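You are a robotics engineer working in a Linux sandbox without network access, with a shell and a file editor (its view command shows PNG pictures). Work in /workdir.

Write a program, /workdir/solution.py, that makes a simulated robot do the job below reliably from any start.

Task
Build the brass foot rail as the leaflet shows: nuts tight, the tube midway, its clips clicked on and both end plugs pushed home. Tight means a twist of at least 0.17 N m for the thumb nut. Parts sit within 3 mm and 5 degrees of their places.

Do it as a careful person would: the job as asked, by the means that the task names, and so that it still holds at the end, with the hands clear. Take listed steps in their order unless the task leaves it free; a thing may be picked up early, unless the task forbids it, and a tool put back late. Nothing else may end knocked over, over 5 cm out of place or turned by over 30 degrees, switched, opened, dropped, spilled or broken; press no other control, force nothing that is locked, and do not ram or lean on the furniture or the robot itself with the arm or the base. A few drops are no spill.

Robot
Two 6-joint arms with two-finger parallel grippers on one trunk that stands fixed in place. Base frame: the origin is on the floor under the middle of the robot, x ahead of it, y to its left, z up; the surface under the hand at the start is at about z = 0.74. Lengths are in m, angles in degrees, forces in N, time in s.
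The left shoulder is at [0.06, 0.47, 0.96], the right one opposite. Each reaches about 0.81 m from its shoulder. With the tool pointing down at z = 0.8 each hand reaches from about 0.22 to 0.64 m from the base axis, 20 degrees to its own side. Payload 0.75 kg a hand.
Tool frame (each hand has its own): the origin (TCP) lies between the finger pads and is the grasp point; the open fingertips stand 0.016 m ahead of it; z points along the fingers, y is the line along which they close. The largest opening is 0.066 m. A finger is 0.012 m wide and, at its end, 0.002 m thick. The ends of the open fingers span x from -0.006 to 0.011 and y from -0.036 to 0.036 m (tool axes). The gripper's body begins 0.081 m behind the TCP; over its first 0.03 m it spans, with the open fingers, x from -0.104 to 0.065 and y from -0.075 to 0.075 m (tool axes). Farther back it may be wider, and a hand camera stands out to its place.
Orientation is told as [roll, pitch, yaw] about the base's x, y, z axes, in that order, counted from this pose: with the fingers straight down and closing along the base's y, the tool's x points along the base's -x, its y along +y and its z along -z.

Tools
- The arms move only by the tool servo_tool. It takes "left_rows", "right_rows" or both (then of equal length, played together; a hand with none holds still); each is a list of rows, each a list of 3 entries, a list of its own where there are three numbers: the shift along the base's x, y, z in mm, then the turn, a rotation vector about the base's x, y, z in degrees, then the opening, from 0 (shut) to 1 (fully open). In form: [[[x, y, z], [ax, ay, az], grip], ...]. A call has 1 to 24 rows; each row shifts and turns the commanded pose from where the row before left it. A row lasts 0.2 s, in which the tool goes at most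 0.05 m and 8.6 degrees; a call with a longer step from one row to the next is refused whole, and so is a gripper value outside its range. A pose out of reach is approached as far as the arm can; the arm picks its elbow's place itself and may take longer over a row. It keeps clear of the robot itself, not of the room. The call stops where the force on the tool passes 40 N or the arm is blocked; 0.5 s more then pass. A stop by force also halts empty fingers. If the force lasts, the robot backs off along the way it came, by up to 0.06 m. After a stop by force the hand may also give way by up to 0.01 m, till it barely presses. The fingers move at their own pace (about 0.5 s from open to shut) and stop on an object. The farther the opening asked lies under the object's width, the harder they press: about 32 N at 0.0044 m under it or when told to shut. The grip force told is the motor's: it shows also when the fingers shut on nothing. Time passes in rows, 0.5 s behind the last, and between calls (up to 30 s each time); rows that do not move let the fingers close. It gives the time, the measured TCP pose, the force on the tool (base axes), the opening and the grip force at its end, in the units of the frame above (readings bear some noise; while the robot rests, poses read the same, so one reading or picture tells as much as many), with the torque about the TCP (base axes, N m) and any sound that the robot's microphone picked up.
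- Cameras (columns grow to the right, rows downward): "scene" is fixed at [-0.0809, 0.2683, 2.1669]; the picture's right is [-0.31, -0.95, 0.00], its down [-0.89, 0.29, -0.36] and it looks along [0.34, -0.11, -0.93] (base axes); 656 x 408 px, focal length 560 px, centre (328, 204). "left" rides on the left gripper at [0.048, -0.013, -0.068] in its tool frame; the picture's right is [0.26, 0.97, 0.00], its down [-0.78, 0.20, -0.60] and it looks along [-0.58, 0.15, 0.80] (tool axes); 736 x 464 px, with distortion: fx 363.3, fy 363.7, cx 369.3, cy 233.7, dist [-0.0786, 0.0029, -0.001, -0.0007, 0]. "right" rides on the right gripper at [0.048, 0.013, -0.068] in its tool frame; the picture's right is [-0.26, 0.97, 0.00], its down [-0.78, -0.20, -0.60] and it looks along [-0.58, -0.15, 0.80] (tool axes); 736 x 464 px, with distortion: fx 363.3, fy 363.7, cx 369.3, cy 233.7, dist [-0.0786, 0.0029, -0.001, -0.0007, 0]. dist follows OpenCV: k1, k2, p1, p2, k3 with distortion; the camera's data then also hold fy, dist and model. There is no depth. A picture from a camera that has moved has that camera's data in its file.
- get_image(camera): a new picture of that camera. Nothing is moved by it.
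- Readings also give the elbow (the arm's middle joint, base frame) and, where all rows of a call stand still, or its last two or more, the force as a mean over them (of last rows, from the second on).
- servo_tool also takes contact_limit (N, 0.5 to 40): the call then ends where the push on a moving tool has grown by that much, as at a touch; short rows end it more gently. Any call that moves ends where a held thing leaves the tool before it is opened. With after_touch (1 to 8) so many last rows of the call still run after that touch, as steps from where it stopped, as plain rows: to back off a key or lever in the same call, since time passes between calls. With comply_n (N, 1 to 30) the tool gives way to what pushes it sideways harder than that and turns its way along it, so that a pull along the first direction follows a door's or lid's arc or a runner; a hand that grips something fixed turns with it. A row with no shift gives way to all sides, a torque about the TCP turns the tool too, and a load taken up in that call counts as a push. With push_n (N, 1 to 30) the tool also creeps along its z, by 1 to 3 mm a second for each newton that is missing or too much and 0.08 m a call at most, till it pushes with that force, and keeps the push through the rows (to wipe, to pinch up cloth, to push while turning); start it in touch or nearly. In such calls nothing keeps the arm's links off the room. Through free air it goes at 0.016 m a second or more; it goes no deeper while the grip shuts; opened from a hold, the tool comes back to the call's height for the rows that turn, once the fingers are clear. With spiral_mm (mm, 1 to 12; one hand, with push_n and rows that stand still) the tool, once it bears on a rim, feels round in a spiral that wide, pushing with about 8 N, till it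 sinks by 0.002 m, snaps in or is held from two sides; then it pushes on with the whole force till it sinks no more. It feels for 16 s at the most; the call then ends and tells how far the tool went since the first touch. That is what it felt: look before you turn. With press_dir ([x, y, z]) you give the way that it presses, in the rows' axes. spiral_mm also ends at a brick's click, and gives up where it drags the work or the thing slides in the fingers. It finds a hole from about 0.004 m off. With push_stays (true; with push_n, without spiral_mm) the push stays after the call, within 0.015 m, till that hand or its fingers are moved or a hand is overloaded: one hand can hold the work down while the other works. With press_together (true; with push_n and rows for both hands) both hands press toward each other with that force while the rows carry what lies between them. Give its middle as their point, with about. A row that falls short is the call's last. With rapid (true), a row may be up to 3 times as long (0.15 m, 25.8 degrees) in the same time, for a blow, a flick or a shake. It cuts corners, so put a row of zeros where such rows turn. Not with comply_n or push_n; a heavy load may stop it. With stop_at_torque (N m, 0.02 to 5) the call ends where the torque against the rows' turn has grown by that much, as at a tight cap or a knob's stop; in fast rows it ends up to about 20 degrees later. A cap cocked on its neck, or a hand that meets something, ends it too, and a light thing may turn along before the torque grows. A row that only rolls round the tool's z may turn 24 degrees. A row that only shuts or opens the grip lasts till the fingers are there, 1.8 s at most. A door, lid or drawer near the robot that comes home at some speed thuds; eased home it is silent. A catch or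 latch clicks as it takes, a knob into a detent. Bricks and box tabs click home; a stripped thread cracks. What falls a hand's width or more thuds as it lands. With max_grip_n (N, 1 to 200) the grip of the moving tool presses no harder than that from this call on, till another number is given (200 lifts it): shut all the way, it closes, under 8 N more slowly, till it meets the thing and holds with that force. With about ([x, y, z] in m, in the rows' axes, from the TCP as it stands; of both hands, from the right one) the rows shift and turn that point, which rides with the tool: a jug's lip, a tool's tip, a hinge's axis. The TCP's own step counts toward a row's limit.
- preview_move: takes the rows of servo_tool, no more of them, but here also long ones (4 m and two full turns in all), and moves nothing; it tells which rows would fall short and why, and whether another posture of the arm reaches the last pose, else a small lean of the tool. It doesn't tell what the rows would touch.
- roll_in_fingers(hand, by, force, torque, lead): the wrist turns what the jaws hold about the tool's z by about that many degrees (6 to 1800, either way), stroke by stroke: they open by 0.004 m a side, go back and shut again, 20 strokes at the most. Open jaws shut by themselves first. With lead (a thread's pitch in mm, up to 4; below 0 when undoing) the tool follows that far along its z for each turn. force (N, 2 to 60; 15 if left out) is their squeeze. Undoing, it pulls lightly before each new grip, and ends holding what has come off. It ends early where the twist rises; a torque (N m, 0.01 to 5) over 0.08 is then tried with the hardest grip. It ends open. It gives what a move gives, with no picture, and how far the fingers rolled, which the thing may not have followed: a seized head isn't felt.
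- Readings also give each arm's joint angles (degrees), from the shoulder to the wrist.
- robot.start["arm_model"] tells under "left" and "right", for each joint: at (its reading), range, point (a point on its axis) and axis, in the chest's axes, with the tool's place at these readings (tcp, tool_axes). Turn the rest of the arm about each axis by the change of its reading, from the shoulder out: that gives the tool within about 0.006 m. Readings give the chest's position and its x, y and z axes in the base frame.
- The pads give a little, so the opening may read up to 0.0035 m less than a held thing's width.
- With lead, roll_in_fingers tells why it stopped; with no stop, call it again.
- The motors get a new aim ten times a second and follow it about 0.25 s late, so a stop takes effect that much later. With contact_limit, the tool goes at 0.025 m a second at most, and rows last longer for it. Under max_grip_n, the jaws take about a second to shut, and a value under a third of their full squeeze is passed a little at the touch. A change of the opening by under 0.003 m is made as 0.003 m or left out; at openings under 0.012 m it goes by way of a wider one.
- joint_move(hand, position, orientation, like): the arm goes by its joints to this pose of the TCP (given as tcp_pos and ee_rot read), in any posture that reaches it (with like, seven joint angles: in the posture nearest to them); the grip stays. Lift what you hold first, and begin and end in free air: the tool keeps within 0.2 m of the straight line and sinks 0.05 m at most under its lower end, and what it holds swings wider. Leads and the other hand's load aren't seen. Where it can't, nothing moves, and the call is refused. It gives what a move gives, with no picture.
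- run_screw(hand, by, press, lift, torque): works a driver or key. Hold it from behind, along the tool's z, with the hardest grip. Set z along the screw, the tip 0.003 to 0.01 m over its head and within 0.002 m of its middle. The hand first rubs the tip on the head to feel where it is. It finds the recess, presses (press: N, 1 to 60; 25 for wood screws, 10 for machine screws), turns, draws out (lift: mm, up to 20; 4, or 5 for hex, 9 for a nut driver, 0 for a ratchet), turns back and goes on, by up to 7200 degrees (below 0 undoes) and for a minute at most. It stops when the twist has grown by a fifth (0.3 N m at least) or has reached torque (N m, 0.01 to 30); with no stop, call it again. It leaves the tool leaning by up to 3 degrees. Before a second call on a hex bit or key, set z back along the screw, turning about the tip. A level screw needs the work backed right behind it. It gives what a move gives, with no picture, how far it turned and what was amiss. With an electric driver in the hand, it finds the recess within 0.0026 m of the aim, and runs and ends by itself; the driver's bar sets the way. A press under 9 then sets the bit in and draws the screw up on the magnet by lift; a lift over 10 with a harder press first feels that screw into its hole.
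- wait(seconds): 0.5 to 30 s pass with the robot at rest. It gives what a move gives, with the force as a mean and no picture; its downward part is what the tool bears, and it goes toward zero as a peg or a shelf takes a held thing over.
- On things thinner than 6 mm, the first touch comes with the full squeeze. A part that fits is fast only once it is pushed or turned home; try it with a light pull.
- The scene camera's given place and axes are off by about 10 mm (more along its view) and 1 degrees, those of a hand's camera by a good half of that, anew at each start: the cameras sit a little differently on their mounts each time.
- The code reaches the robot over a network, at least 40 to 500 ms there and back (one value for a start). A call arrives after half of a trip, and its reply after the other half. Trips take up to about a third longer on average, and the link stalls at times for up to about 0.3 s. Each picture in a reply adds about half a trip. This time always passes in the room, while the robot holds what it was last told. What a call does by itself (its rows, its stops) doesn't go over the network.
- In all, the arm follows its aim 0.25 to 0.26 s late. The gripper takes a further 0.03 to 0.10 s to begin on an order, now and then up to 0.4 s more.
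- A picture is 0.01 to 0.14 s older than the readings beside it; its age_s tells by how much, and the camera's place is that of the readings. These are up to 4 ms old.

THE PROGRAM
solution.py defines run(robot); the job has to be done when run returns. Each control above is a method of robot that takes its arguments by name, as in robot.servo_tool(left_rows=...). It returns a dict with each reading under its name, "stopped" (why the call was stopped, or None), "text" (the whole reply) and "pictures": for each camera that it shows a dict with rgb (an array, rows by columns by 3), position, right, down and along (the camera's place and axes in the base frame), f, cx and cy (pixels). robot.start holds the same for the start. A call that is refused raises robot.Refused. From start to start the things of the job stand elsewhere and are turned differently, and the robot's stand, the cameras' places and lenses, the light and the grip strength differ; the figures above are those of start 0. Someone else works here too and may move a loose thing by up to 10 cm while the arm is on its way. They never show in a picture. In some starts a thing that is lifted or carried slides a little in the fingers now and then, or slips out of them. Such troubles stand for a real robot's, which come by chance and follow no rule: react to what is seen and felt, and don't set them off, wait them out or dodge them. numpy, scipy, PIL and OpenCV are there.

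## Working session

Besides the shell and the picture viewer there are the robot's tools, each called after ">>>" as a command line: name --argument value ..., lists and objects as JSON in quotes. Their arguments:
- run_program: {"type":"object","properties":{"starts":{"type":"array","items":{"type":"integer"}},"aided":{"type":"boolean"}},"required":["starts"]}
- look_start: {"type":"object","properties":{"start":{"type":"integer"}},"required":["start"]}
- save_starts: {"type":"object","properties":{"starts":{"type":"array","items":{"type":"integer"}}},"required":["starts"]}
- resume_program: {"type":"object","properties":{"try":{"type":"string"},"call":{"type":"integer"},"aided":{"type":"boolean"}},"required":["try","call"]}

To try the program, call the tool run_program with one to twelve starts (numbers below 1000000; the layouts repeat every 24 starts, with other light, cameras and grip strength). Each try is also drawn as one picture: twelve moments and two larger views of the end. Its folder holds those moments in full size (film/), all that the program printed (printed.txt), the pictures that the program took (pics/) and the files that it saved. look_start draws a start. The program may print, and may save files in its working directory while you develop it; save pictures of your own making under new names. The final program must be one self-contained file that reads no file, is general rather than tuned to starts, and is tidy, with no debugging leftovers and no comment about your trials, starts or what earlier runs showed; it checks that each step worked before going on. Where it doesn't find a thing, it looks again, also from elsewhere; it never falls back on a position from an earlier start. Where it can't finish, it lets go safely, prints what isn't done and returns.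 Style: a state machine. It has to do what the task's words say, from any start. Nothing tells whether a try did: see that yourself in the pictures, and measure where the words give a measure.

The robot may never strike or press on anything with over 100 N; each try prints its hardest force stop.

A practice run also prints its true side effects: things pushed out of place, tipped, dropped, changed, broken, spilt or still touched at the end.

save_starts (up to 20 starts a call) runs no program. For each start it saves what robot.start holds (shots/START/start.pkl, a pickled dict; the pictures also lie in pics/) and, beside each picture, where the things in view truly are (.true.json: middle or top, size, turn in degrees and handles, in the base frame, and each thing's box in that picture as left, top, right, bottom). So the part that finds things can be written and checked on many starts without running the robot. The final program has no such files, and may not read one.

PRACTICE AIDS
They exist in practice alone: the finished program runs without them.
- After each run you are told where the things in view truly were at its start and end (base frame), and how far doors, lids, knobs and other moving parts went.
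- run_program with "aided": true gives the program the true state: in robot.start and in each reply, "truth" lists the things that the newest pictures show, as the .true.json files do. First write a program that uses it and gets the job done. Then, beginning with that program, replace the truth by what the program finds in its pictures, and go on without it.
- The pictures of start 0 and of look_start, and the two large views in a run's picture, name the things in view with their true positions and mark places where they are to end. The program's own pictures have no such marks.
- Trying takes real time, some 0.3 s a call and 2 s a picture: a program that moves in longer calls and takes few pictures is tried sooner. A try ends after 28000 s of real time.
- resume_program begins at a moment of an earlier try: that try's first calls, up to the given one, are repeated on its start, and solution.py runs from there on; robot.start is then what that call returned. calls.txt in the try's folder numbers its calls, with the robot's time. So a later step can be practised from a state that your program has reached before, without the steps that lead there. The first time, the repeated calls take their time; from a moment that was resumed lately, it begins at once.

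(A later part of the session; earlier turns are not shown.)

```bash
cd /workdir; ls; ls src dev runs; wc -l src/*.py
```

```text
dev
pics
runs
shots
solution.py
src
start0
v
dev:
aided.py
base0.py
base1.py
boards.pkl
build.py
cal.pkl
col.py
e1.py
e_cal.py
e_step.py
fake.py
lay.py
lib.py
mont.py
rec.py
servo.pkl
shapefit.py
sim.py
t1.py
t10.py
t11.py
t12.py
t2.py
t3.py
t4.py
t5.py
t6.py
t6b.py
t7.out
t7.py
t8.py
t9.py
truths.py

runs:
002_start1
004_start0
005_start0
005_start1
005_start2
005_start3
006_start0
007_start2
007_start6
007_start9
008_start9
009_start9
010_start9

src:
00_head.py
10_shapes.py
12_kit.py
20_picture.py
30_model.py
35_find.py
40_kin.py
45_arm.py
47_room.py
50_rig.py
55_plan.py
60_carry.py
   78 src/00_head.py
  122 src/10_shapes.py
   44 src/12_kit.py
   90 src/20_picture.py
  227 src/30_model.py
   68 src/35_find.py
   52 src/40_kin.py
   97 src/45_arm.py
   75 src/47_room.py
  186 src/50_rig.py
  121 src/55_plan.py
  104 src/60_carry.py
 1264 total
```

```bash
cd /workdir; cat src/00_head.py src/10_shapes.py src/12_kit.py
```

```text
"""Builds the brass foot rail: blocks, brackets, nuts, tube, clips, plugs.

All lengths are in metres and all angles in radians unless a name says otherwise.
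Poses are 4 x 4 matrices. Every part's frame has its origin in the middle of its
underside as it first stands on the table.
"""
import itertools

import cv2
import numpy as np
from scipy.spatial.transform import Rotation

MM = 1e-3
DEG = np.pi / 180
TABLE_Z = 0.74
HANDS = ("left", "right")
EX, EY, EZ = np.eye(3)
TOOL_DOWN = np.diag([-1.0, 1.0, -1.0])


# ---------------------------------------------------------------- poses

def norm(v):
    return float(np.linalg.norm(v))


def unit(v):
    return v / np.maximum(np.linalg.norm(v, axis=-1, keepdims=True), 1e-12)


def turn(vector):
    return cv2.Rodrigues(np.asarray(vector, float))[0]


def turn_of(R):
    return Rotation.from_matrix(R).as_rotvec()


def pose(p=(0, 0, 0), R=None):
    T = np.eye(4)
    T[:3, 3] = p
    if R is not None:
        T[:3, :3] = R
    return T


def flat_pose(x, y, z, yaw):
    return pose((x, y, z), turn(EZ * yaw))


def inv(T):
    return pose(-T[:3, :3].T @ T[:3, 3], T[:3, :3].T)


def carry(T, points):
    return np.asarray(points, float) @ T[:3, :3].T + T[:3, 3]


def shifted(T, shift):
    return pose(T[:3, 3] + shift, T[:3, :3])


def gap(A, B):
    """The shift and the turn, in the outer frame, that take pose A to pose B."""
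    return np.r_[B[:3, 3] - A[:3, 3], turn_of(B[:3, :3] @ A[:3, :3].T)]


def moved(T, step):
    return pose(T[:3, 3] + step[:3], turn(step[3:]) @ T[:3, :3])


def yaw_of(T):
    return float(np.arctan2(T[1, 0], T[0, 0]))


def angle_between(a, b):
    return float(np.arccos(np.clip(unit(a) @ unit(b), -1, 1)))


# ---------------------------------------------------------------- shapes

TABLE, WALNUT, OAK, BRASS, STEEL, BLACK, ANY = range(7)


def loft(sections, caps=True):
    """The outward faces of a solid swept through equally long closed outlines."""
    s = np.asarray(sections, float)
    n = s.shape[1]
    faces = [np.array([a[j], a[(j + 1) % n], b[(j + 1) % n], b[j]])
             for a, b in zip(s, s[1:]) for j in range(n)]
    if caps:
        faces += [s[0][::-1], s[-1]]
    volume = sum(np.linalg.det(f[[0, i, i + 1]]) for f in faces for i in range(1, len(f) - 1))
    return faces if volume > 0 else [f[::-1] for f in faces]


def box(x, y, z):
    outline = [(x[0], y[0]), (x[1], y[0]), (x[1], y[1]), (x[0], y[1])]
    return loft([[(a, b, c) for a, b in outline] for c in z])


def lathe(profile, at=(0, 0, 0), axis="z", span=(0, 360), sides=32):
    """A closed (radius, height) profile swept round an axis."""
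    r, h = np.asarray(profile, float).T
    order = [0, 1, 2] if axis == "z" else [2, 0, 1]
    sections = [np.c_[r * np.cos(a), r * np.sin(a), h][:, order] + at
                for a in np.linspace(span[0] * DEG, span[1] * DEG, sides + 1)]
    return loft(sections, caps=span[1] - span[0] < 360)


def ring(inner, outer, low, high, **where):
    return lathe([(inner, low), (outer, low), (outer, high), (inner, high)], **where)


def hole(radius, x, z):
    return ring(0, radius, z - 0.02, z + 0.02, at=(x, 0, 0), sides=20), ANY


def thin_out(points, cell):
    return points[np.unique(points // cell, axis=0, return_index=True)[1]]


def solid_round(corners):
    """Middle and half size of the box round some corners, and its axis if a cylinder holds them too."""
    middle, half = (corners.max(0) + corners.min(0)) / 2, np.ptp(corners, axis=0) / 2
    for axis in (2, 0):
        if np.hypot(*np.delete(corners - middle, axis, 1).T).max() < 1.02 * np.delete(half, axis).min():
            return middle, half, axis
    return middle, half, None


class Shape:
    """A mesh, given in millimetres, with sample points along all its edges."""

    def __init__(self, pieces, step=1.0, exact_above=-np.inf):
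        triangles, stuff, samples = [], [], []
        for faces, material in pieces:
            edges = {}
            for face in faces:
                area = np.cross(face, np.roll(face, -1, 0)).sum(0)
                if norm(area) < 1e-6:
                    continue
                for i in range(1, len(face) - 1):
                    if norm(np.cross(face[i] - face[0], face[i + 1] - face[0])) > 1e-6:
                        triangles.append(face[[0, i, i + 1]])
                        stuff.append(material)
                for a, b in zip(face, np.roll(face, -1, 0)):
                    key = tuple(sorted([tuple(a.round(4)), tuple(b.round(4))]))
                    edges.setdefault(key, []).append(unit(area))
            for (a, b), normals in edges.items():
                a, b = np.array(a), np.array(b)
                if len(normals) != 2 or norm(b - a) < 0.3 or normals[0] @ normals[1] > 0.9999:
                    continue
                count = max(1, round(norm(b - a) / step))
                samples += [np.r_[(a + (b - a) * (i + 0.5) / count) * MM, unit(b - a),
                                  normals[0], normals[1], material] for i in range(count)]
        self.triangles = np.array(triangles) * MM
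        self.stuff = np.array(stuff)
        samples = np.array(samples)
        self.points, self.tangents, self.side_a, self.side_b = np.split(samples[:, :12], 4, 1)
        self.point_stuff = samples[:, 12].astype(int)
        self.sharp = (self.side_a * self.side_b).sum(1) < 0.75
        self.exact = self.points[:, 2] > exact_above * MM
        self.corners = np.unique(self.triangles.reshape(-1, 3).round(6), axis=0)
        self.low, self.high = self.corners.min(0), self.corners.max(0)
        self.middle = (self.low + self.high) / 2
        self.radius = norm(self.high - self.low) / 2
        self.solids = [solid_round(np.vstack(faces) * MM) for faces, material in pieces if material != ANY]
        self.hull = thin_out(np.r_[self.corners, self.points], 5 * MM)

    def distance(self, points):
        """How far points in the shape's frame are from the boxes and cylinders round its pieces."""
        least = np.full(len(points), np.inf)
        for middle, half, axis in self.solids:
            out = np.abs(points - middle) - half
            if axis is not None:
                across = [i for i in range(3) if i != axis]
                out = np.c_[out[:, axis], np.hypot(*(points - middle)[:, across].T) - half[across[0]]]
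            least = np.minimum(least, np.sqrt((np.maximum(out, 0) ** 2).sum(1)) + np.minimum(out.max(1), 0))
        return least

    def cast(self, origin, rays):
        """Distance to the first face along each unit ray, and that face's material."""
        depth, stuff = np.full(len(rays), np.inf), np.full(len(rays), ANY)
        to_middle = self.middle - origin
        near = np.flatnonzero(to_middle @ to_middle - (rays @ to_middle) ** 2 < self.radius ** 2)
        a, b, c = np.moveaxis(self.triangles - origin, 1, 0)
        normal = np.cross(b - a, c - a)
        front = np.flatnonzero((normal * a).sum(1) < 0)
        if len(near) and len(front):
            a, b, c, normal = a[front], b[front], c[front], normal[front]
            d = rays[near]
            i, j = np.nonzero((d @ np.cross(a, b).T <= 0) & (d @ np.cross(b, c).T <= 0)
                              & (d @ np.cross(c, a).T <= 0))
            t = (normal[j] * a[j]).sum(1) / (normal[j] * d[i]).sum(1)
            order = np.argsort(-t)
            depth[near[i[order]]] = t[order]
            stuff[near[i[order]]] = self.stuff[front[j[order]]]
        return depth, stuff


def make_shape(kind, D):
    both = (-1, 1)
    if kind == "board":
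        studs = [s * D['pair'] + t * D['pitch'] for s in both for t in both]
        top = D['bt'] + D['sh']
        board = [(box((-D['bl'], D['bl']), (-D['bw'], D['bw']), (0, D['bt'])), WALNUT)]
        board += [(lathe([(0, D['bt']), (D['sr'], D['bt']), (D['sr'], top - D['sc2']), (D['sr'] - D['sc'], top), (0, top)],
                         at=(x, 0, 0), sides=16), STEEL) for x in studs]
        board += [(box((-D['cw'], D['cw']), (s * D['bw'], s * D['cl']), (0, D['ct'])), STEEL) for s in both]
        return Shape(board, 1.51)
    if kind == "block":
        block = [(box((-D['kl'], D['kl']), (-D['kw'], D['kw']), (0, D['kt'])), OAK)]
        return Shape(block + [hole(D['kh'], s * D['kp'], D['kt']) for s in both], 1.01)
    if kind == "bracket":
        bracket = [(box((-64, 64), (-D['pw'], D['pw']), (0, D['pt'])), BRASS),
               (lathe([(0, D['pt']), (D['fr'], D['pt']), (D['nr'], D['fh']), (D['nr'], D['ah'] - D['ro'] + 2), (0, D['ah'] - D['ro'] + 2)], sides=24), BRASS),
               (ring(D['ri'], D['ro'], -D['aw'], D['aw'], at=(0, 0, D['ah']), axis="x", span=(180, 360), sides=16), BRASS)]
        bracket += [(box((s * D['gi'], s * D['aw']), (t * (D['ro'] - 1), t * D['go']), (D['gl'], D['gt'])), BRASS) for s in both for t in both]
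        return Shape(bracket + [hole(D['ph'], s * D['pp'], D['pt']) for s in both], 1.01)
    if kind == "clip":
        clip = [(ring(D['cri'], D['cro'], -D['caw'], D['caw'], at=(0, 0, D['cz']), axis="x", span=(0, 180), sides=16), BRASS)]
        clip += [(box((-D['tw'], D['tw']), (s * D['ti'], s * D['to']), (0, D['th'])), BRASS) for s in both]
        return Shape(clip, 1.01)
    if kind == "plug":
        dome = [(D['hr'] * np.cos(a), D['dz'] + (D['ht'] - D['dz']) * np.sin(a)) for a in np.linspace(0, np.pi / 2, 7)]
        return Shape([(lathe([(0, 0), (D['gr'] - D['gc'], 0), (D['gr'], D['gc2']), (D['gr'], D['gz']), (D['hr'], D['gz'])] + dome), BRASS)], 1.01)
    if kind == "nut":
        return Shape([(ring(0, D['ur'], 0, D['ut'], sides=24), STEEL), hole(D['uh'], 0, D['ut'])], 1.01)
    if kind == "tube":
        return Shape([(ring(D['tri'], 19, -220, 220, at=(0, 0, 19), axis="x", sides=48), BRASS)], 3.01)
    s = 1 if kind == "finger+" else -1
    cuts = [(D['fz'], D['fa0'], D['fb0'], D['fb0'], D['ft0'], D['fy0'], D['fy0']), (-18.8, D['fa1'], D['fb1'], D['fc1'], D['ft1'], D['fy1'], D['fy2']),
            (-45, -25, 30, 30, 22, 4, 4), (-62, -25, 32, 32, 24, 4, 4)]
    return Shape([(loft([[(a, s * y, z), (b, s * y2, z), (c, s * t, z), (a, s * t, z)] for z, a, b, c, t, y, y2 in cuts]), BLACK)], 1.01, exact_above=-17)


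DIMS = dict(pair=135, pitch=50, bt=19.9, sh=39.8, bl=229.8, bw=54.8, sr=2.85, sc=0.7, sc2=1.3, cw=12, cl=77, ct=1.5,
            kl=70, kw=24.9, kt=18.1, kh=3.7, kp=50, pw=19.9, pt=4.7, fr=16, nr=10.6, fh=8.5, ah=52, ro=24.4, ri=19.4, aw=11.8, gi=8.2, go=27.7, gl=41.5, gt=51.9, ph=3.6, pp=50,
            cri=19.7, cro=24.6, caw=11.8, cz=9.7, tw=7.3, ti=23.4, to=28, th=17.4,
            hr=19, dz=35.2, ht=45, gr=15.6, gc=1.45, gc2=3, gz=26.7, ur=10.8, ut=12, uh=3.2, tri=16.5,
            fz=15.2, fa0=-1.05, fb0=8.95, ft0=1.16, fa1=-12.4, fb1=15.4, fc1=16.0, ft1=15.7, fy0=-0.27, fy1=2.7, fy2=3.4)

SHAPES = {kind: make_shape(kind, DIMS) for kind in ("board", "block", "bracket", "clip", "plug", "nut", "tube", "finger+", "finger-")}
```

```bash
cd /workdir; cat src/20_picture.py src/30_model.py src/35_find.py
```

```text
# ---------------------------------------------------------------- pictures

def step_up(x, low, high):
    return np.clip((x - low) / (high - low), 0, 1)


class Picture:
    """One camera picture, its lens and, per pixel, how well each material fits."""

    def __init__(self, data, camera):
        self.camera = camera
        self.rgb = data["rgb"].astype(np.float32)
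        self.height, self.width = self.rgb.shape[:2]
        self.focal = np.array([data["f"], data.get("fy", data["f"])], float)
        self.centre = np.array([data["cx"], data["cy"]], float) - PIXEL_SHIFT
        self.dist = np.asarray(data.get("dist", np.zeros(5)), float)
        self.material = None

    def project(self, points):
        """Pixels of points in the camera's frame; far outside for points out of view."""
        z = np.maximum(points[:, 2], 1e-4)
        x, y = points[:, 0] / z, points[:, 1] / z
        k1, k2, p1, p2, k3 = self.dist
        r2 = np.minimum(x * x + y * y, 2.5)
        gain = 1 + r2 * (k1 + r2 * (k2 + r2 * k3))
        return np.c_[x * gain + 2 * p1 * x * y + p2 * (r2 + 2 * x * x),
                     y * gain + 2 * p2 * x * y + p1 * (r2 + 2 * y * y)] * self.focal + self.centre

    def rays(self, pixels):
        flat = (np.asarray(pixels, float).reshape(-1, 1, 2) - self.centre) / self.focal
        flat = cv2.undistortPoints(flat, np.eye(3), self.dist)[:, 0]
        return unit(np.c_[flat, np.ones(len(flat))])

    def inside(self, pixels, margin=0):
        return ((pixels >= margin) & (pixels <= np.array([self.width, self.height]) - 1 - margin)).all(-1)

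    def sort_colours(self, on_table):
        """Tells the materials by their hue against that of the table, seen at these pixels."""
        smooth = cv2.GaussianBlur(self.rgb, (0, 0), 0.9)
        level = np.log(smooth + 6)
        light, red, yellow = level.mean(2), level[..., 0] - level[..., 1], level[..., 1] - level[..., 2]
        u, v = on_table.astype(int).T
        seen = np.c_[light[v, u], red[v, u], yellow[v, u]]
        wood = (seen[:, 0] > 4.0) & (seen[:, 2] > 0.09) & (seen[:, 2] < 0.45)
        usual = np.array([4.7, 0.15, 0.24])
        if wood.sum() > 20:
            usual = np.median(seen[wood], 0)
            usual = np.median(seen[wood & (np.abs(seen[:, 2] - usual[2]) <= 0.07)].tolist() + [usual], 0)
        light, red, yellow = light - usual[0], red - usual[1], yellow - usual[2]
        glare = step_up(smooth[..., 0], 225, 245) * step_up(-red, 0.0, 0.05)
        table = step_up(-np.hypot(red, yellow), -0.13, -0.07)
        walnut = step_up(-yellow, 0.06, 0.13) * step_up(-light, -0.1, 0.2) * step_up(red, -0.1, -0.04)
        oak = step_up(yellow + red, 0.08, 0.16) * step_up(-yellow, -0.5, -0.35) * step_up(red, 0.0, 0.05)
        brass = np.maximum(step_up(yellow, 0.07, 0.16), glare)
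        steel = step_up(-red, 0.03, 0.07) * step_up(-yellow, 0.09, 0.16) * step_up(light, -1.1, -0.7)
        black = step_up(-light, 0.2, 0.6) * step_up(-yellow, 0.03, 0.12)
        self.tint = (yellow - red).astype(np.float16)
        self.material = np.stack([(255 * m).astype(np.uint8)
                                  for m in (table, walnut, oak, brass, steel, black, np.ones_like(light))])

    def share(self, stuff, pixels):
        """How well each pixel fits the material given for it."""
        u = np.clip(pixels[..., 0] + 0.5, 0, self.width - 1).astype(int)
        v = np.clip(pixels[..., 1] + 0.5, 0, self.height - 1).astype(int)
        return self.material[stuff, v, u] * np.float32(1 / 255)

    def edges_across(self, outline, reach):
        """The best few colour edges along each outline normal: offsets and their merits."""
        offsets = np.arange(-reach - 1.5, reach + 1.6, 0.5)
        normal = outline.normal[:, None]
        line = outline.pixels[:, None] + offsets[None, :, None] * normal
        along = normal[..., ::-1] * [1, -1]
        colour = sum(cv2.remap(self.rgb, (line + k * along).astype(np.float32), None, cv2.INTER_LINEAR,
                               borderMode=cv2.BORDER_REPLICATE) for k in (-1.5, -0.5, 0.5, 1.5)) / 4
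        change = colour[:, 4:] - colour[:, :-4]
        grey = change.mean(2)
        strength = np.sqrt(grey ** 2 + 2 * ((change - grey[..., None]) ** 2).sum(2))
        before, middle, after = strength[:, :-2], strength[:, 1:-1], strength[:, 2:]
        line, level = line[:, 3:-3], colour[:, 3:-3].mean(2)
        merit = np.tanh(np.maximum(middle - 2.5, 0) / (6 + 0.08 * level))
        merit *= (middle >= before) & (middle > after) & self.inside(line, 2)
        merit *= 0.25 + 0.75 * self.share(outline.inner[:, None], line - 2.2 * normal)
        merit *= 0.25 + 0.75 * self.share(outline.outer[:, None], line + 2.2 * normal)
        exact = offsets[3:-3] + 0.25 * (after - before) / np.maximum(2 * middle - before - after, 1e-6)
        best = np.argsort(-merit, 1)[:, :6]
        return np.take_along_axis(exact, best, 1), np.take_along_axis(merit, best, 1)


PIXEL_SHIFT = 0.5

# ---------------------------------------------------------------- the estimate of where everything is

class Frame:
    """A pose, relative to its parent, whose error is a part of the model's state."""

    def __init__(self, model, size=6, shape=None):
        self.model, self.shape = model, shape
        self.index = model.grow(size)
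        self.basis = np.eye(6, size)
        self.parent, self.base = None, np.eye(4)

    def put(self, base, spread, parent=None):
        """Starts the estimate anew; spread is in mm and degrees, in the parent's axes."""
        self.base, self.parent = base, parent
        self.model.x[self.index] = 0
        self.model.P[self.index] = 0
        self.model.P[:, self.index] = 0
        self.loosen(spread)

    def loosen(self, spread):
        i = self.index[:6]
        self.model.P[i, i] += (np.asarray(spread, float) * np.repeat([MM, DEG], 3)) ** 2

    @property
    def local(self):
        return moved(self.base, self.basis @ self.model.x[self.index])

    @property
    def T(self):
        return self.local if self.parent is None else self.parent.T @ self.local

    @property
    def p(self):
        return self.T[:3, 3]

    def slopes(self, points, directions):
        """How far points riding on this frame go along the directions, per unit of state."""
        J = np.zeros((len(points), len(self.model.x)))
        frame = self
        while frame is not None:
            R = np.eye(3) if frame.parent is None else frame.parent.T[:3, :3]
            J[:, frame.index] += np.c_[directions @ R, np.cross(points - frame.p, directions) @ R] @ frame.basis
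            frame = frame.parent
        return J


class Outline:
    """The edge points of one body that a picture should show."""

    def __init__(self, picture, body, others, spacing):
        shape, T = body.shape, body.T
        self.picture, self.body = picture, body
        to_camera = inv(picture.camera.T) @ T
        eye = inv(to_camera)[:3, 3]
        view = unit(eye - shape.points)
        a, b = (shape.side_a * view).sum(1), (shape.side_b * view).sum(1)
        rim = (a > 0) != (b > 0)
        k = np.flatnonzero((rim | (shape.sharp & (np.minimum(a, b) > 0.08))) & shape.exact)
        local = carry(to_camera, shape.points[k])
        pixels = picture.project(local)
        keep = picture.inside(pixels, 4) & (local[:, 2] > 0.02)
        k, local, pixels = k[keep], local[keep], pixels[keep]
        outward = unit(shape.side_a[k] + shape.side_b[k])
        ahead = picture.project(local + shape.tangents[k] @ to_camera[:3, :3].T * 1e-4) - pixels
        normal = unit(ahead[:, ::-1] * [1, -1])
        aside = picture.project(local + outward @ to_camera[:3, :3].T * 1e-4) - pixels
        normal *= np.where((normal * aside).sum(1) < 0, -1, 1)[:, None]
        cell = np.c_[pixels // spacing, np.arctan2(normal[:, 1], normal[:, 0]) // 0.8, rim[k]]
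        first = np.unique(cell, axis=0, return_index=True)[1]
        first = first[np.linalg.norm(ahead[first], axis=1) * local[first, 2] > 0.25e-4 * picture.focal[0]]
        k, self.pixels, self.normal = k[first], pixels[first], normal[first]
        self.k, self.points, self.rim = k, shape.points[k], rim[k]
        self.inner, self.outer = shape.point_stuff[k], np.full(len(k), ANY)
        self.count_in_frame = len(k)
        if len(k):
            self.drop_hidden(carry(T, self.points + outward[first] * 2e-4), others)
        self.weight = np.where(self.rim, 1.0, 0.5)

    def drop_hidden(self, probes, others):
        picture = self.picture
        camera = picture.camera.T
        eye = camera[:3, 3]
        far = np.linalg.norm(probes - eye, axis=1)
        rays = np.r_[unit(probes - eye), picture.rays(self.pixels + 3 * self.normal) @ camera[:3, :3].T,
                     picture.rays(self.pixels - 2 * self.normal) @ camera[:3, :3].T]
        depth, stuff, who = (part.reshape(3, -1) for part in cast(others, eye, rays))
        foreign = who[1:] != id(self.body)
        keep = (depth[0] > far - 1e-4) & ~(foreign & (depth[1:] < far - 0.02)).any(0)
        self.outer = np.where(self.rim | (depth[1] < far + 0.01), stuff[1], ANY)
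        self.inner = np.where(depth[2] < far + 0.01, stuff[2], ANY)
        for name in ("k", "points", "pixels", "normal", "rim", "inner", "outer"):
            setattr(self, name, getattr(self, name)[keep])

    def suits(self, k, shifts, margin):
        """How well the colours on both sides of points k agree, for each set of pixel shifts."""
        pixels = self.pixels[k].astype(np.float32) + shifts
        off = (margin * self.normal[k]).astype(np.float32)
        fit = 0
        for own, other, at in ((self.inner[k], self.outer[k], pixels - off), (self.outer[k], self.inner[k], pixels + off)):
            fit = fit + self.picture.share(own, at) * (own != ANY) - 0.5 * self.picture.share(other, at) * (other != ANY)
        return (fit * self.picture.inside(pixels)).mean(1)

    def now(self):
        """The pixels at the present estimate."""
        return self.picture.project(carry(inv(self.picture.camera.T) @ self.body.T, self.points))

    def slopes(self, normal):
        camera = self.picture.camera
        T = camera.T
        points = carry(self.body.T, self.points)
        local = carry(inv(T), points)
        pixels = self.picture.project(local)
        gradient = np.stack([((self.picture.project(local + e * 1e-5) - pixels) * normal).sum(1)
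                             for e in np.eye(3)], 1) @ T[:3, :3].T * 1e5
        return self.body.slopes(points, gradient) - camera.slopes(points, gradient)


def cast(bodies, eye, rays):
    """Distance to and material of what each ray meets first: a body or the table's plane."""
    depth = np.where(rays[:, 2] < -1e-3, (TABLE_Z - 3e-4 - eye[2]) / np.minimum(rays[:, 2], -1e-3), 9.0)
    stuff = np.where(on_table(eye + rays * depth[:, None]), TABLE, ANY)
    who = np.full(len(rays), -1)
    for body in bodies:
        T = body.T
        d, s = body.shape.cast(carry(inv(T), eye), rays @ T[:3, :3])
        stuff = np.where(d < depth, s, stuff)
        who = np.where(d < depth, id(body), who)
        depth = np.minimum(d, depth)
    return depth, stuff, who


def on_table(points):
    return (points[..., 0] > 0.2) & (points[..., 0] < 0.82) & (np.abs(points[..., 1]) < 0.63)


class Model:
    """A Kalman filter over the poses of hands, cameras and parts, updated by picture edges."""

    def __init__(self):
        self.x, self.P = np.zeros(0), np.zeros((0, 0))

    def grow(self, size):
        self.x, self.P = np.pad(self.x, (0, size)), np.pad(self.P, (0, size))
        return np.arange(len(self.x) - size, len(self.x))

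    def solve(self, start, J, residual, weight):
        """One Gauss-Newton step from the present state, with the prior at start."""
        A = (J * weight[:, None]).T @ J
        b = J.T @ (weight * (residual + J @ (self.x - start)))
        self.x = start + np.linalg.solve(np.eye(len(b)) + self.P @ A, self.P @ b)
        return A

    def slide(self, outline, start):
        """Moves the estimate to where a shifted, turned and scaled outline suits the colours best."""
        k = np.flatnonzero(outline.inner != outline.outer)
        if len(k) < 12:
            return None
        J = [outline.slopes(np.tile(e, (len(outline.points), 1))) for e in np.eye(2)]
        middle = outline.pixels.mean(0)
        arm = outline.pixels - middle
        size = np.sqrt((arm ** 2).sum(1).mean())
        modes = [(1 + 0 * arm[:, 0], 0 * arm[:, 0]), (0 * arm[:, 0], 1 + 0 * arm[:, 0]),
                 (-arm[:, 1] / size, arm[:, 0] / size), (arm[:, 0] / size, arm[:, 1] / size)]
        rows = np.array([(a @ J[0] + b @ J[1]) / len(arm) for a, b in modes])
        sigma = np.sqrt(np.einsum("ij,jk,ik->i", rows, self.P, rows))
        if sigma.max() < 2:
            return None
        k = k[np.linspace(0, len(k) - 1, min(len(k), 90)).astype(int)]
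        field = np.array(modes, np.float32).transpose(0, 2, 1)
        best, reach = np.zeros(4), np.minimum(3 * sigma, [90, 90, 0.3 * size, 0.2 * size])
        pace = float(np.clip(reach[:2].max() / 10, 1.5, max(size / 5, 1.5)))
        while True:
            counts = np.minimum(reach / pace + 0.3, [22, 22, 2, 1] if reach[:2].max() > 3 * pace else 3).astype(int)
            grid = best + pace * np.array(list(itertools.product(*[range(-n, n + 1) for n in counts])))
            score = np.concatenate([outline.suits(k, np.tensordot(part, field[:, k], 1), max(2.2, 0.7 * pace))
                                    for part in np.array_split(grid.astype(np.float32), 1 + len(grid) // 2000)])
            best = grid[(score - 0.01 * ((grid / np.maximum(sigma, 1)) ** 2).sum(1)).argmax()]
            if pace <= 1.5:
                return outline, outline.pixels + np.tensordot(best, field, 1)
            reach, pace = np.minimum(3 * sigma, pace), max(pace / 2.5, 1.5)

    def follow(self, start, aims):
        for _ in range(3):
            J, residual, weight = [], [], []
            for outline, aim in aims:
                for axis, e in enumerate(np.eye(2)):
                    J.append(outline.slopes(np.tile(e, (len(aim), 1))))
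                    residual.append((aim - outline.now())[:, axis])
                    weight.append(np.full(len(aim), 1.0 / len(aim)))
            self.solve(start, np.vstack(J), np.concatenate(residual), np.concatenate(weight))

    def fit(self, views, bodies, search=True):
        """Updates the state by the edges of (picture, body) pairs; gives each pair's share of edges found."""
        start = self.x.copy()
        aims = []
        for picture, body in views if search else ():
            aim = self.slide(Outline(picture, body, bodies, 5), start)
            if aim:
                aims.append(aim)
                self.follow(start, aims)
        A, found = 0, []
        for reach, sigmas in ((12, (5, 4, 3, 2.5)), (6, (2.5, 2, 1.5, 1.2)), (3.5, (1.0, 0.8, 0.7, 0.7))):
            outlines = [Outline(picture, body, bodies, 4) for picture, body in views]
            used = [o for o in outlines if len(o.points) >= 6]
            if not used:
                return [0.0] * len(views)
            for o in used:
                o.offsets, o.merits = o.picture.edges_across(o, reach)
                o.J = o.slopes(o.normal)
            for sigma in sigmas:
                residual, weight = [], []
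                for o in used:
                    miss = o.offsets - ((o.now() - o.pixels) * o.normal).sum(1)[:, None]
                    like = o.merits ** 2 * np.exp(-0.5 * (miss / sigma) ** 2)
                    total = like.sum(1)
                    residual.append((like * miss).sum(1) / (total + 1e-9))
                    trust = total / (total + 0.15) * o.weight
                    weight.append(trust / max(sigma, 1.0) ** 2 * min(1.0, 100 / o.weight.sum()))
                    o.found, o.trust, o.miss = float(trust.sum() / o.weight.sum()), trust, residual[-1]
                A = self.solve(start, np.vstack([o.J for o in used]), np.concatenate(residual), np.concatenate(weight))
            found = [o.found if o in used else 0.0 for o in outlines]
        P = np.linalg.solve(np.eye(len(self.x)) + self.P @ A, self.P)
        self.P = (P + P.T) / 2
        self.outlines = used
        return found


# ---------------------------------------------------------------- finding parts

def silhouette(picture, shape, T, scale=1.0, corner=None, size=None):
    """The mask of a shape at pose T, scaled, and the picture's pixel at the mask's corner."""
    local = carry(inv(picture.camera.T) @ T, shape.triangles.reshape(-1, 3))
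    pixels = picture.project(local).clip(-2000, 3000)
    if corner is None:
        corner = pixels.min(0) - 5 / scale
        size = np.ceil((pixels.max(0) - corner) * scale + 6).astype(int)
    mask = np.zeros(size[::-1], np.uint8)
    corners = np.round((pixels - corner) * scale * 16).astype(np.int32).reshape(-1, 3, 2)
    for triangle in corners[(local[:, 2].reshape(-1, 3) > 0.004).all(1)]:
        cv2.fillConvexPoly(mask, triangle, 1, cv2.LINE_8, 4)
    return mask, corner


def cover(picture, shape, T, grow=0):
    mask = silhouette(picture, shape, T, 1.0, np.zeros(2), (picture.width, picture.height))[0]
    return cv2.dilate(mask, np.ones((2 * grow + 1, 2 * grow + 1), np.uint8)) > 0


def on_plane(picture, pixels, z):
    T = picture.camera.T
    rays = picture.rays(pixels) @ T[:3, :3].T
    return T[:3, 3] + rays * ((z - T[2, 3]) / np.minimum(rays[:, 2], -1e-3))[:, None]


def match_shape(picture, shape, rest, yaws, pixel, reach, evidence, seen):
    """The pose near a pixel at which the shape, lying as at rest, covers the evidence best."""
    middle = carry(rest, shape.middle)
    spot = on_plane(picture, [pixel], middle[2])[0]
    distance = norm(spot - picture.camera.p)
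    span = 2 * shape.radius * picture.focal[0] / distance
    if not 4 < span < 1200:
        return 0.0, rest
    scale = min(1.0, max(48, 24 * shape.radius / np.sort(shape.high - shape.low)[1]) / span)
    half = int((0.8 * span + reach) * scale) + 12
    corner = np.asarray(pixel) - half / scale
    warp = np.array([[scale, 0, -corner[0] * scale], [0, scale, -corner[1] * scale]])
    blur = max(1, int(1 / scale))
    evidence, seen = (cv2.warpAffine(cv2.blur(m, (blur, blur)), warp, (2 * half, 2 * half))
                      for m in (evidence * seen, seen))
    best = 0.0, rest
    for yaw in yaws:
        T = flat_pose(spot[0], spot[1], 0, yaw) @ shifted(rest, (-middle[0], -middle[1], 0))
        inner, origin = silhouette(picture, shape, T, scale)
        if max(inner.shape) >= 2 * half:
            continue
        border = (cv2.dilate(inner, np.ones((7, 7), np.uint8)) - inner).astype(np.float32)
        inner = cv2.blur(inner.astype(np.float32), (3, 3)) * inner
        inner = np.clip(2 * inner - 1, 0, 1)
        hit, known, spill = (cv2.matchTemplate(a, b, cv2.TM_CCORR)
                             for a, b in ((evidence, inner), (seen, inner), (evidence, border)))
        score = hit / (0.75 * known + 0.25 * inner.sum() + spill * (0.6 * inner.sum() / border.sum() + 0.3))
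        _, top, _, at = cv2.minMaxLoc(score)
        if top > best[0]:
            place = on_plane(picture, [pixel + corner + np.array(at) / scale - origin], middle[2])[0]
            best = top, shifted(T, place - spot)
    return best


def blobs(mask, least):
    """Middle pixel, half extent, area and label of each patch of a mask, and the label picture."""
    count, labels, stats, middles = cv2.connectedComponentsWithStats(mask.astype(np.uint8))
    return [(middles[i], stats[i, 2:4].max() / 2, stats[i, 4], i)
            for i in range(1, count) if stats[i, 4] >= least], labels
```

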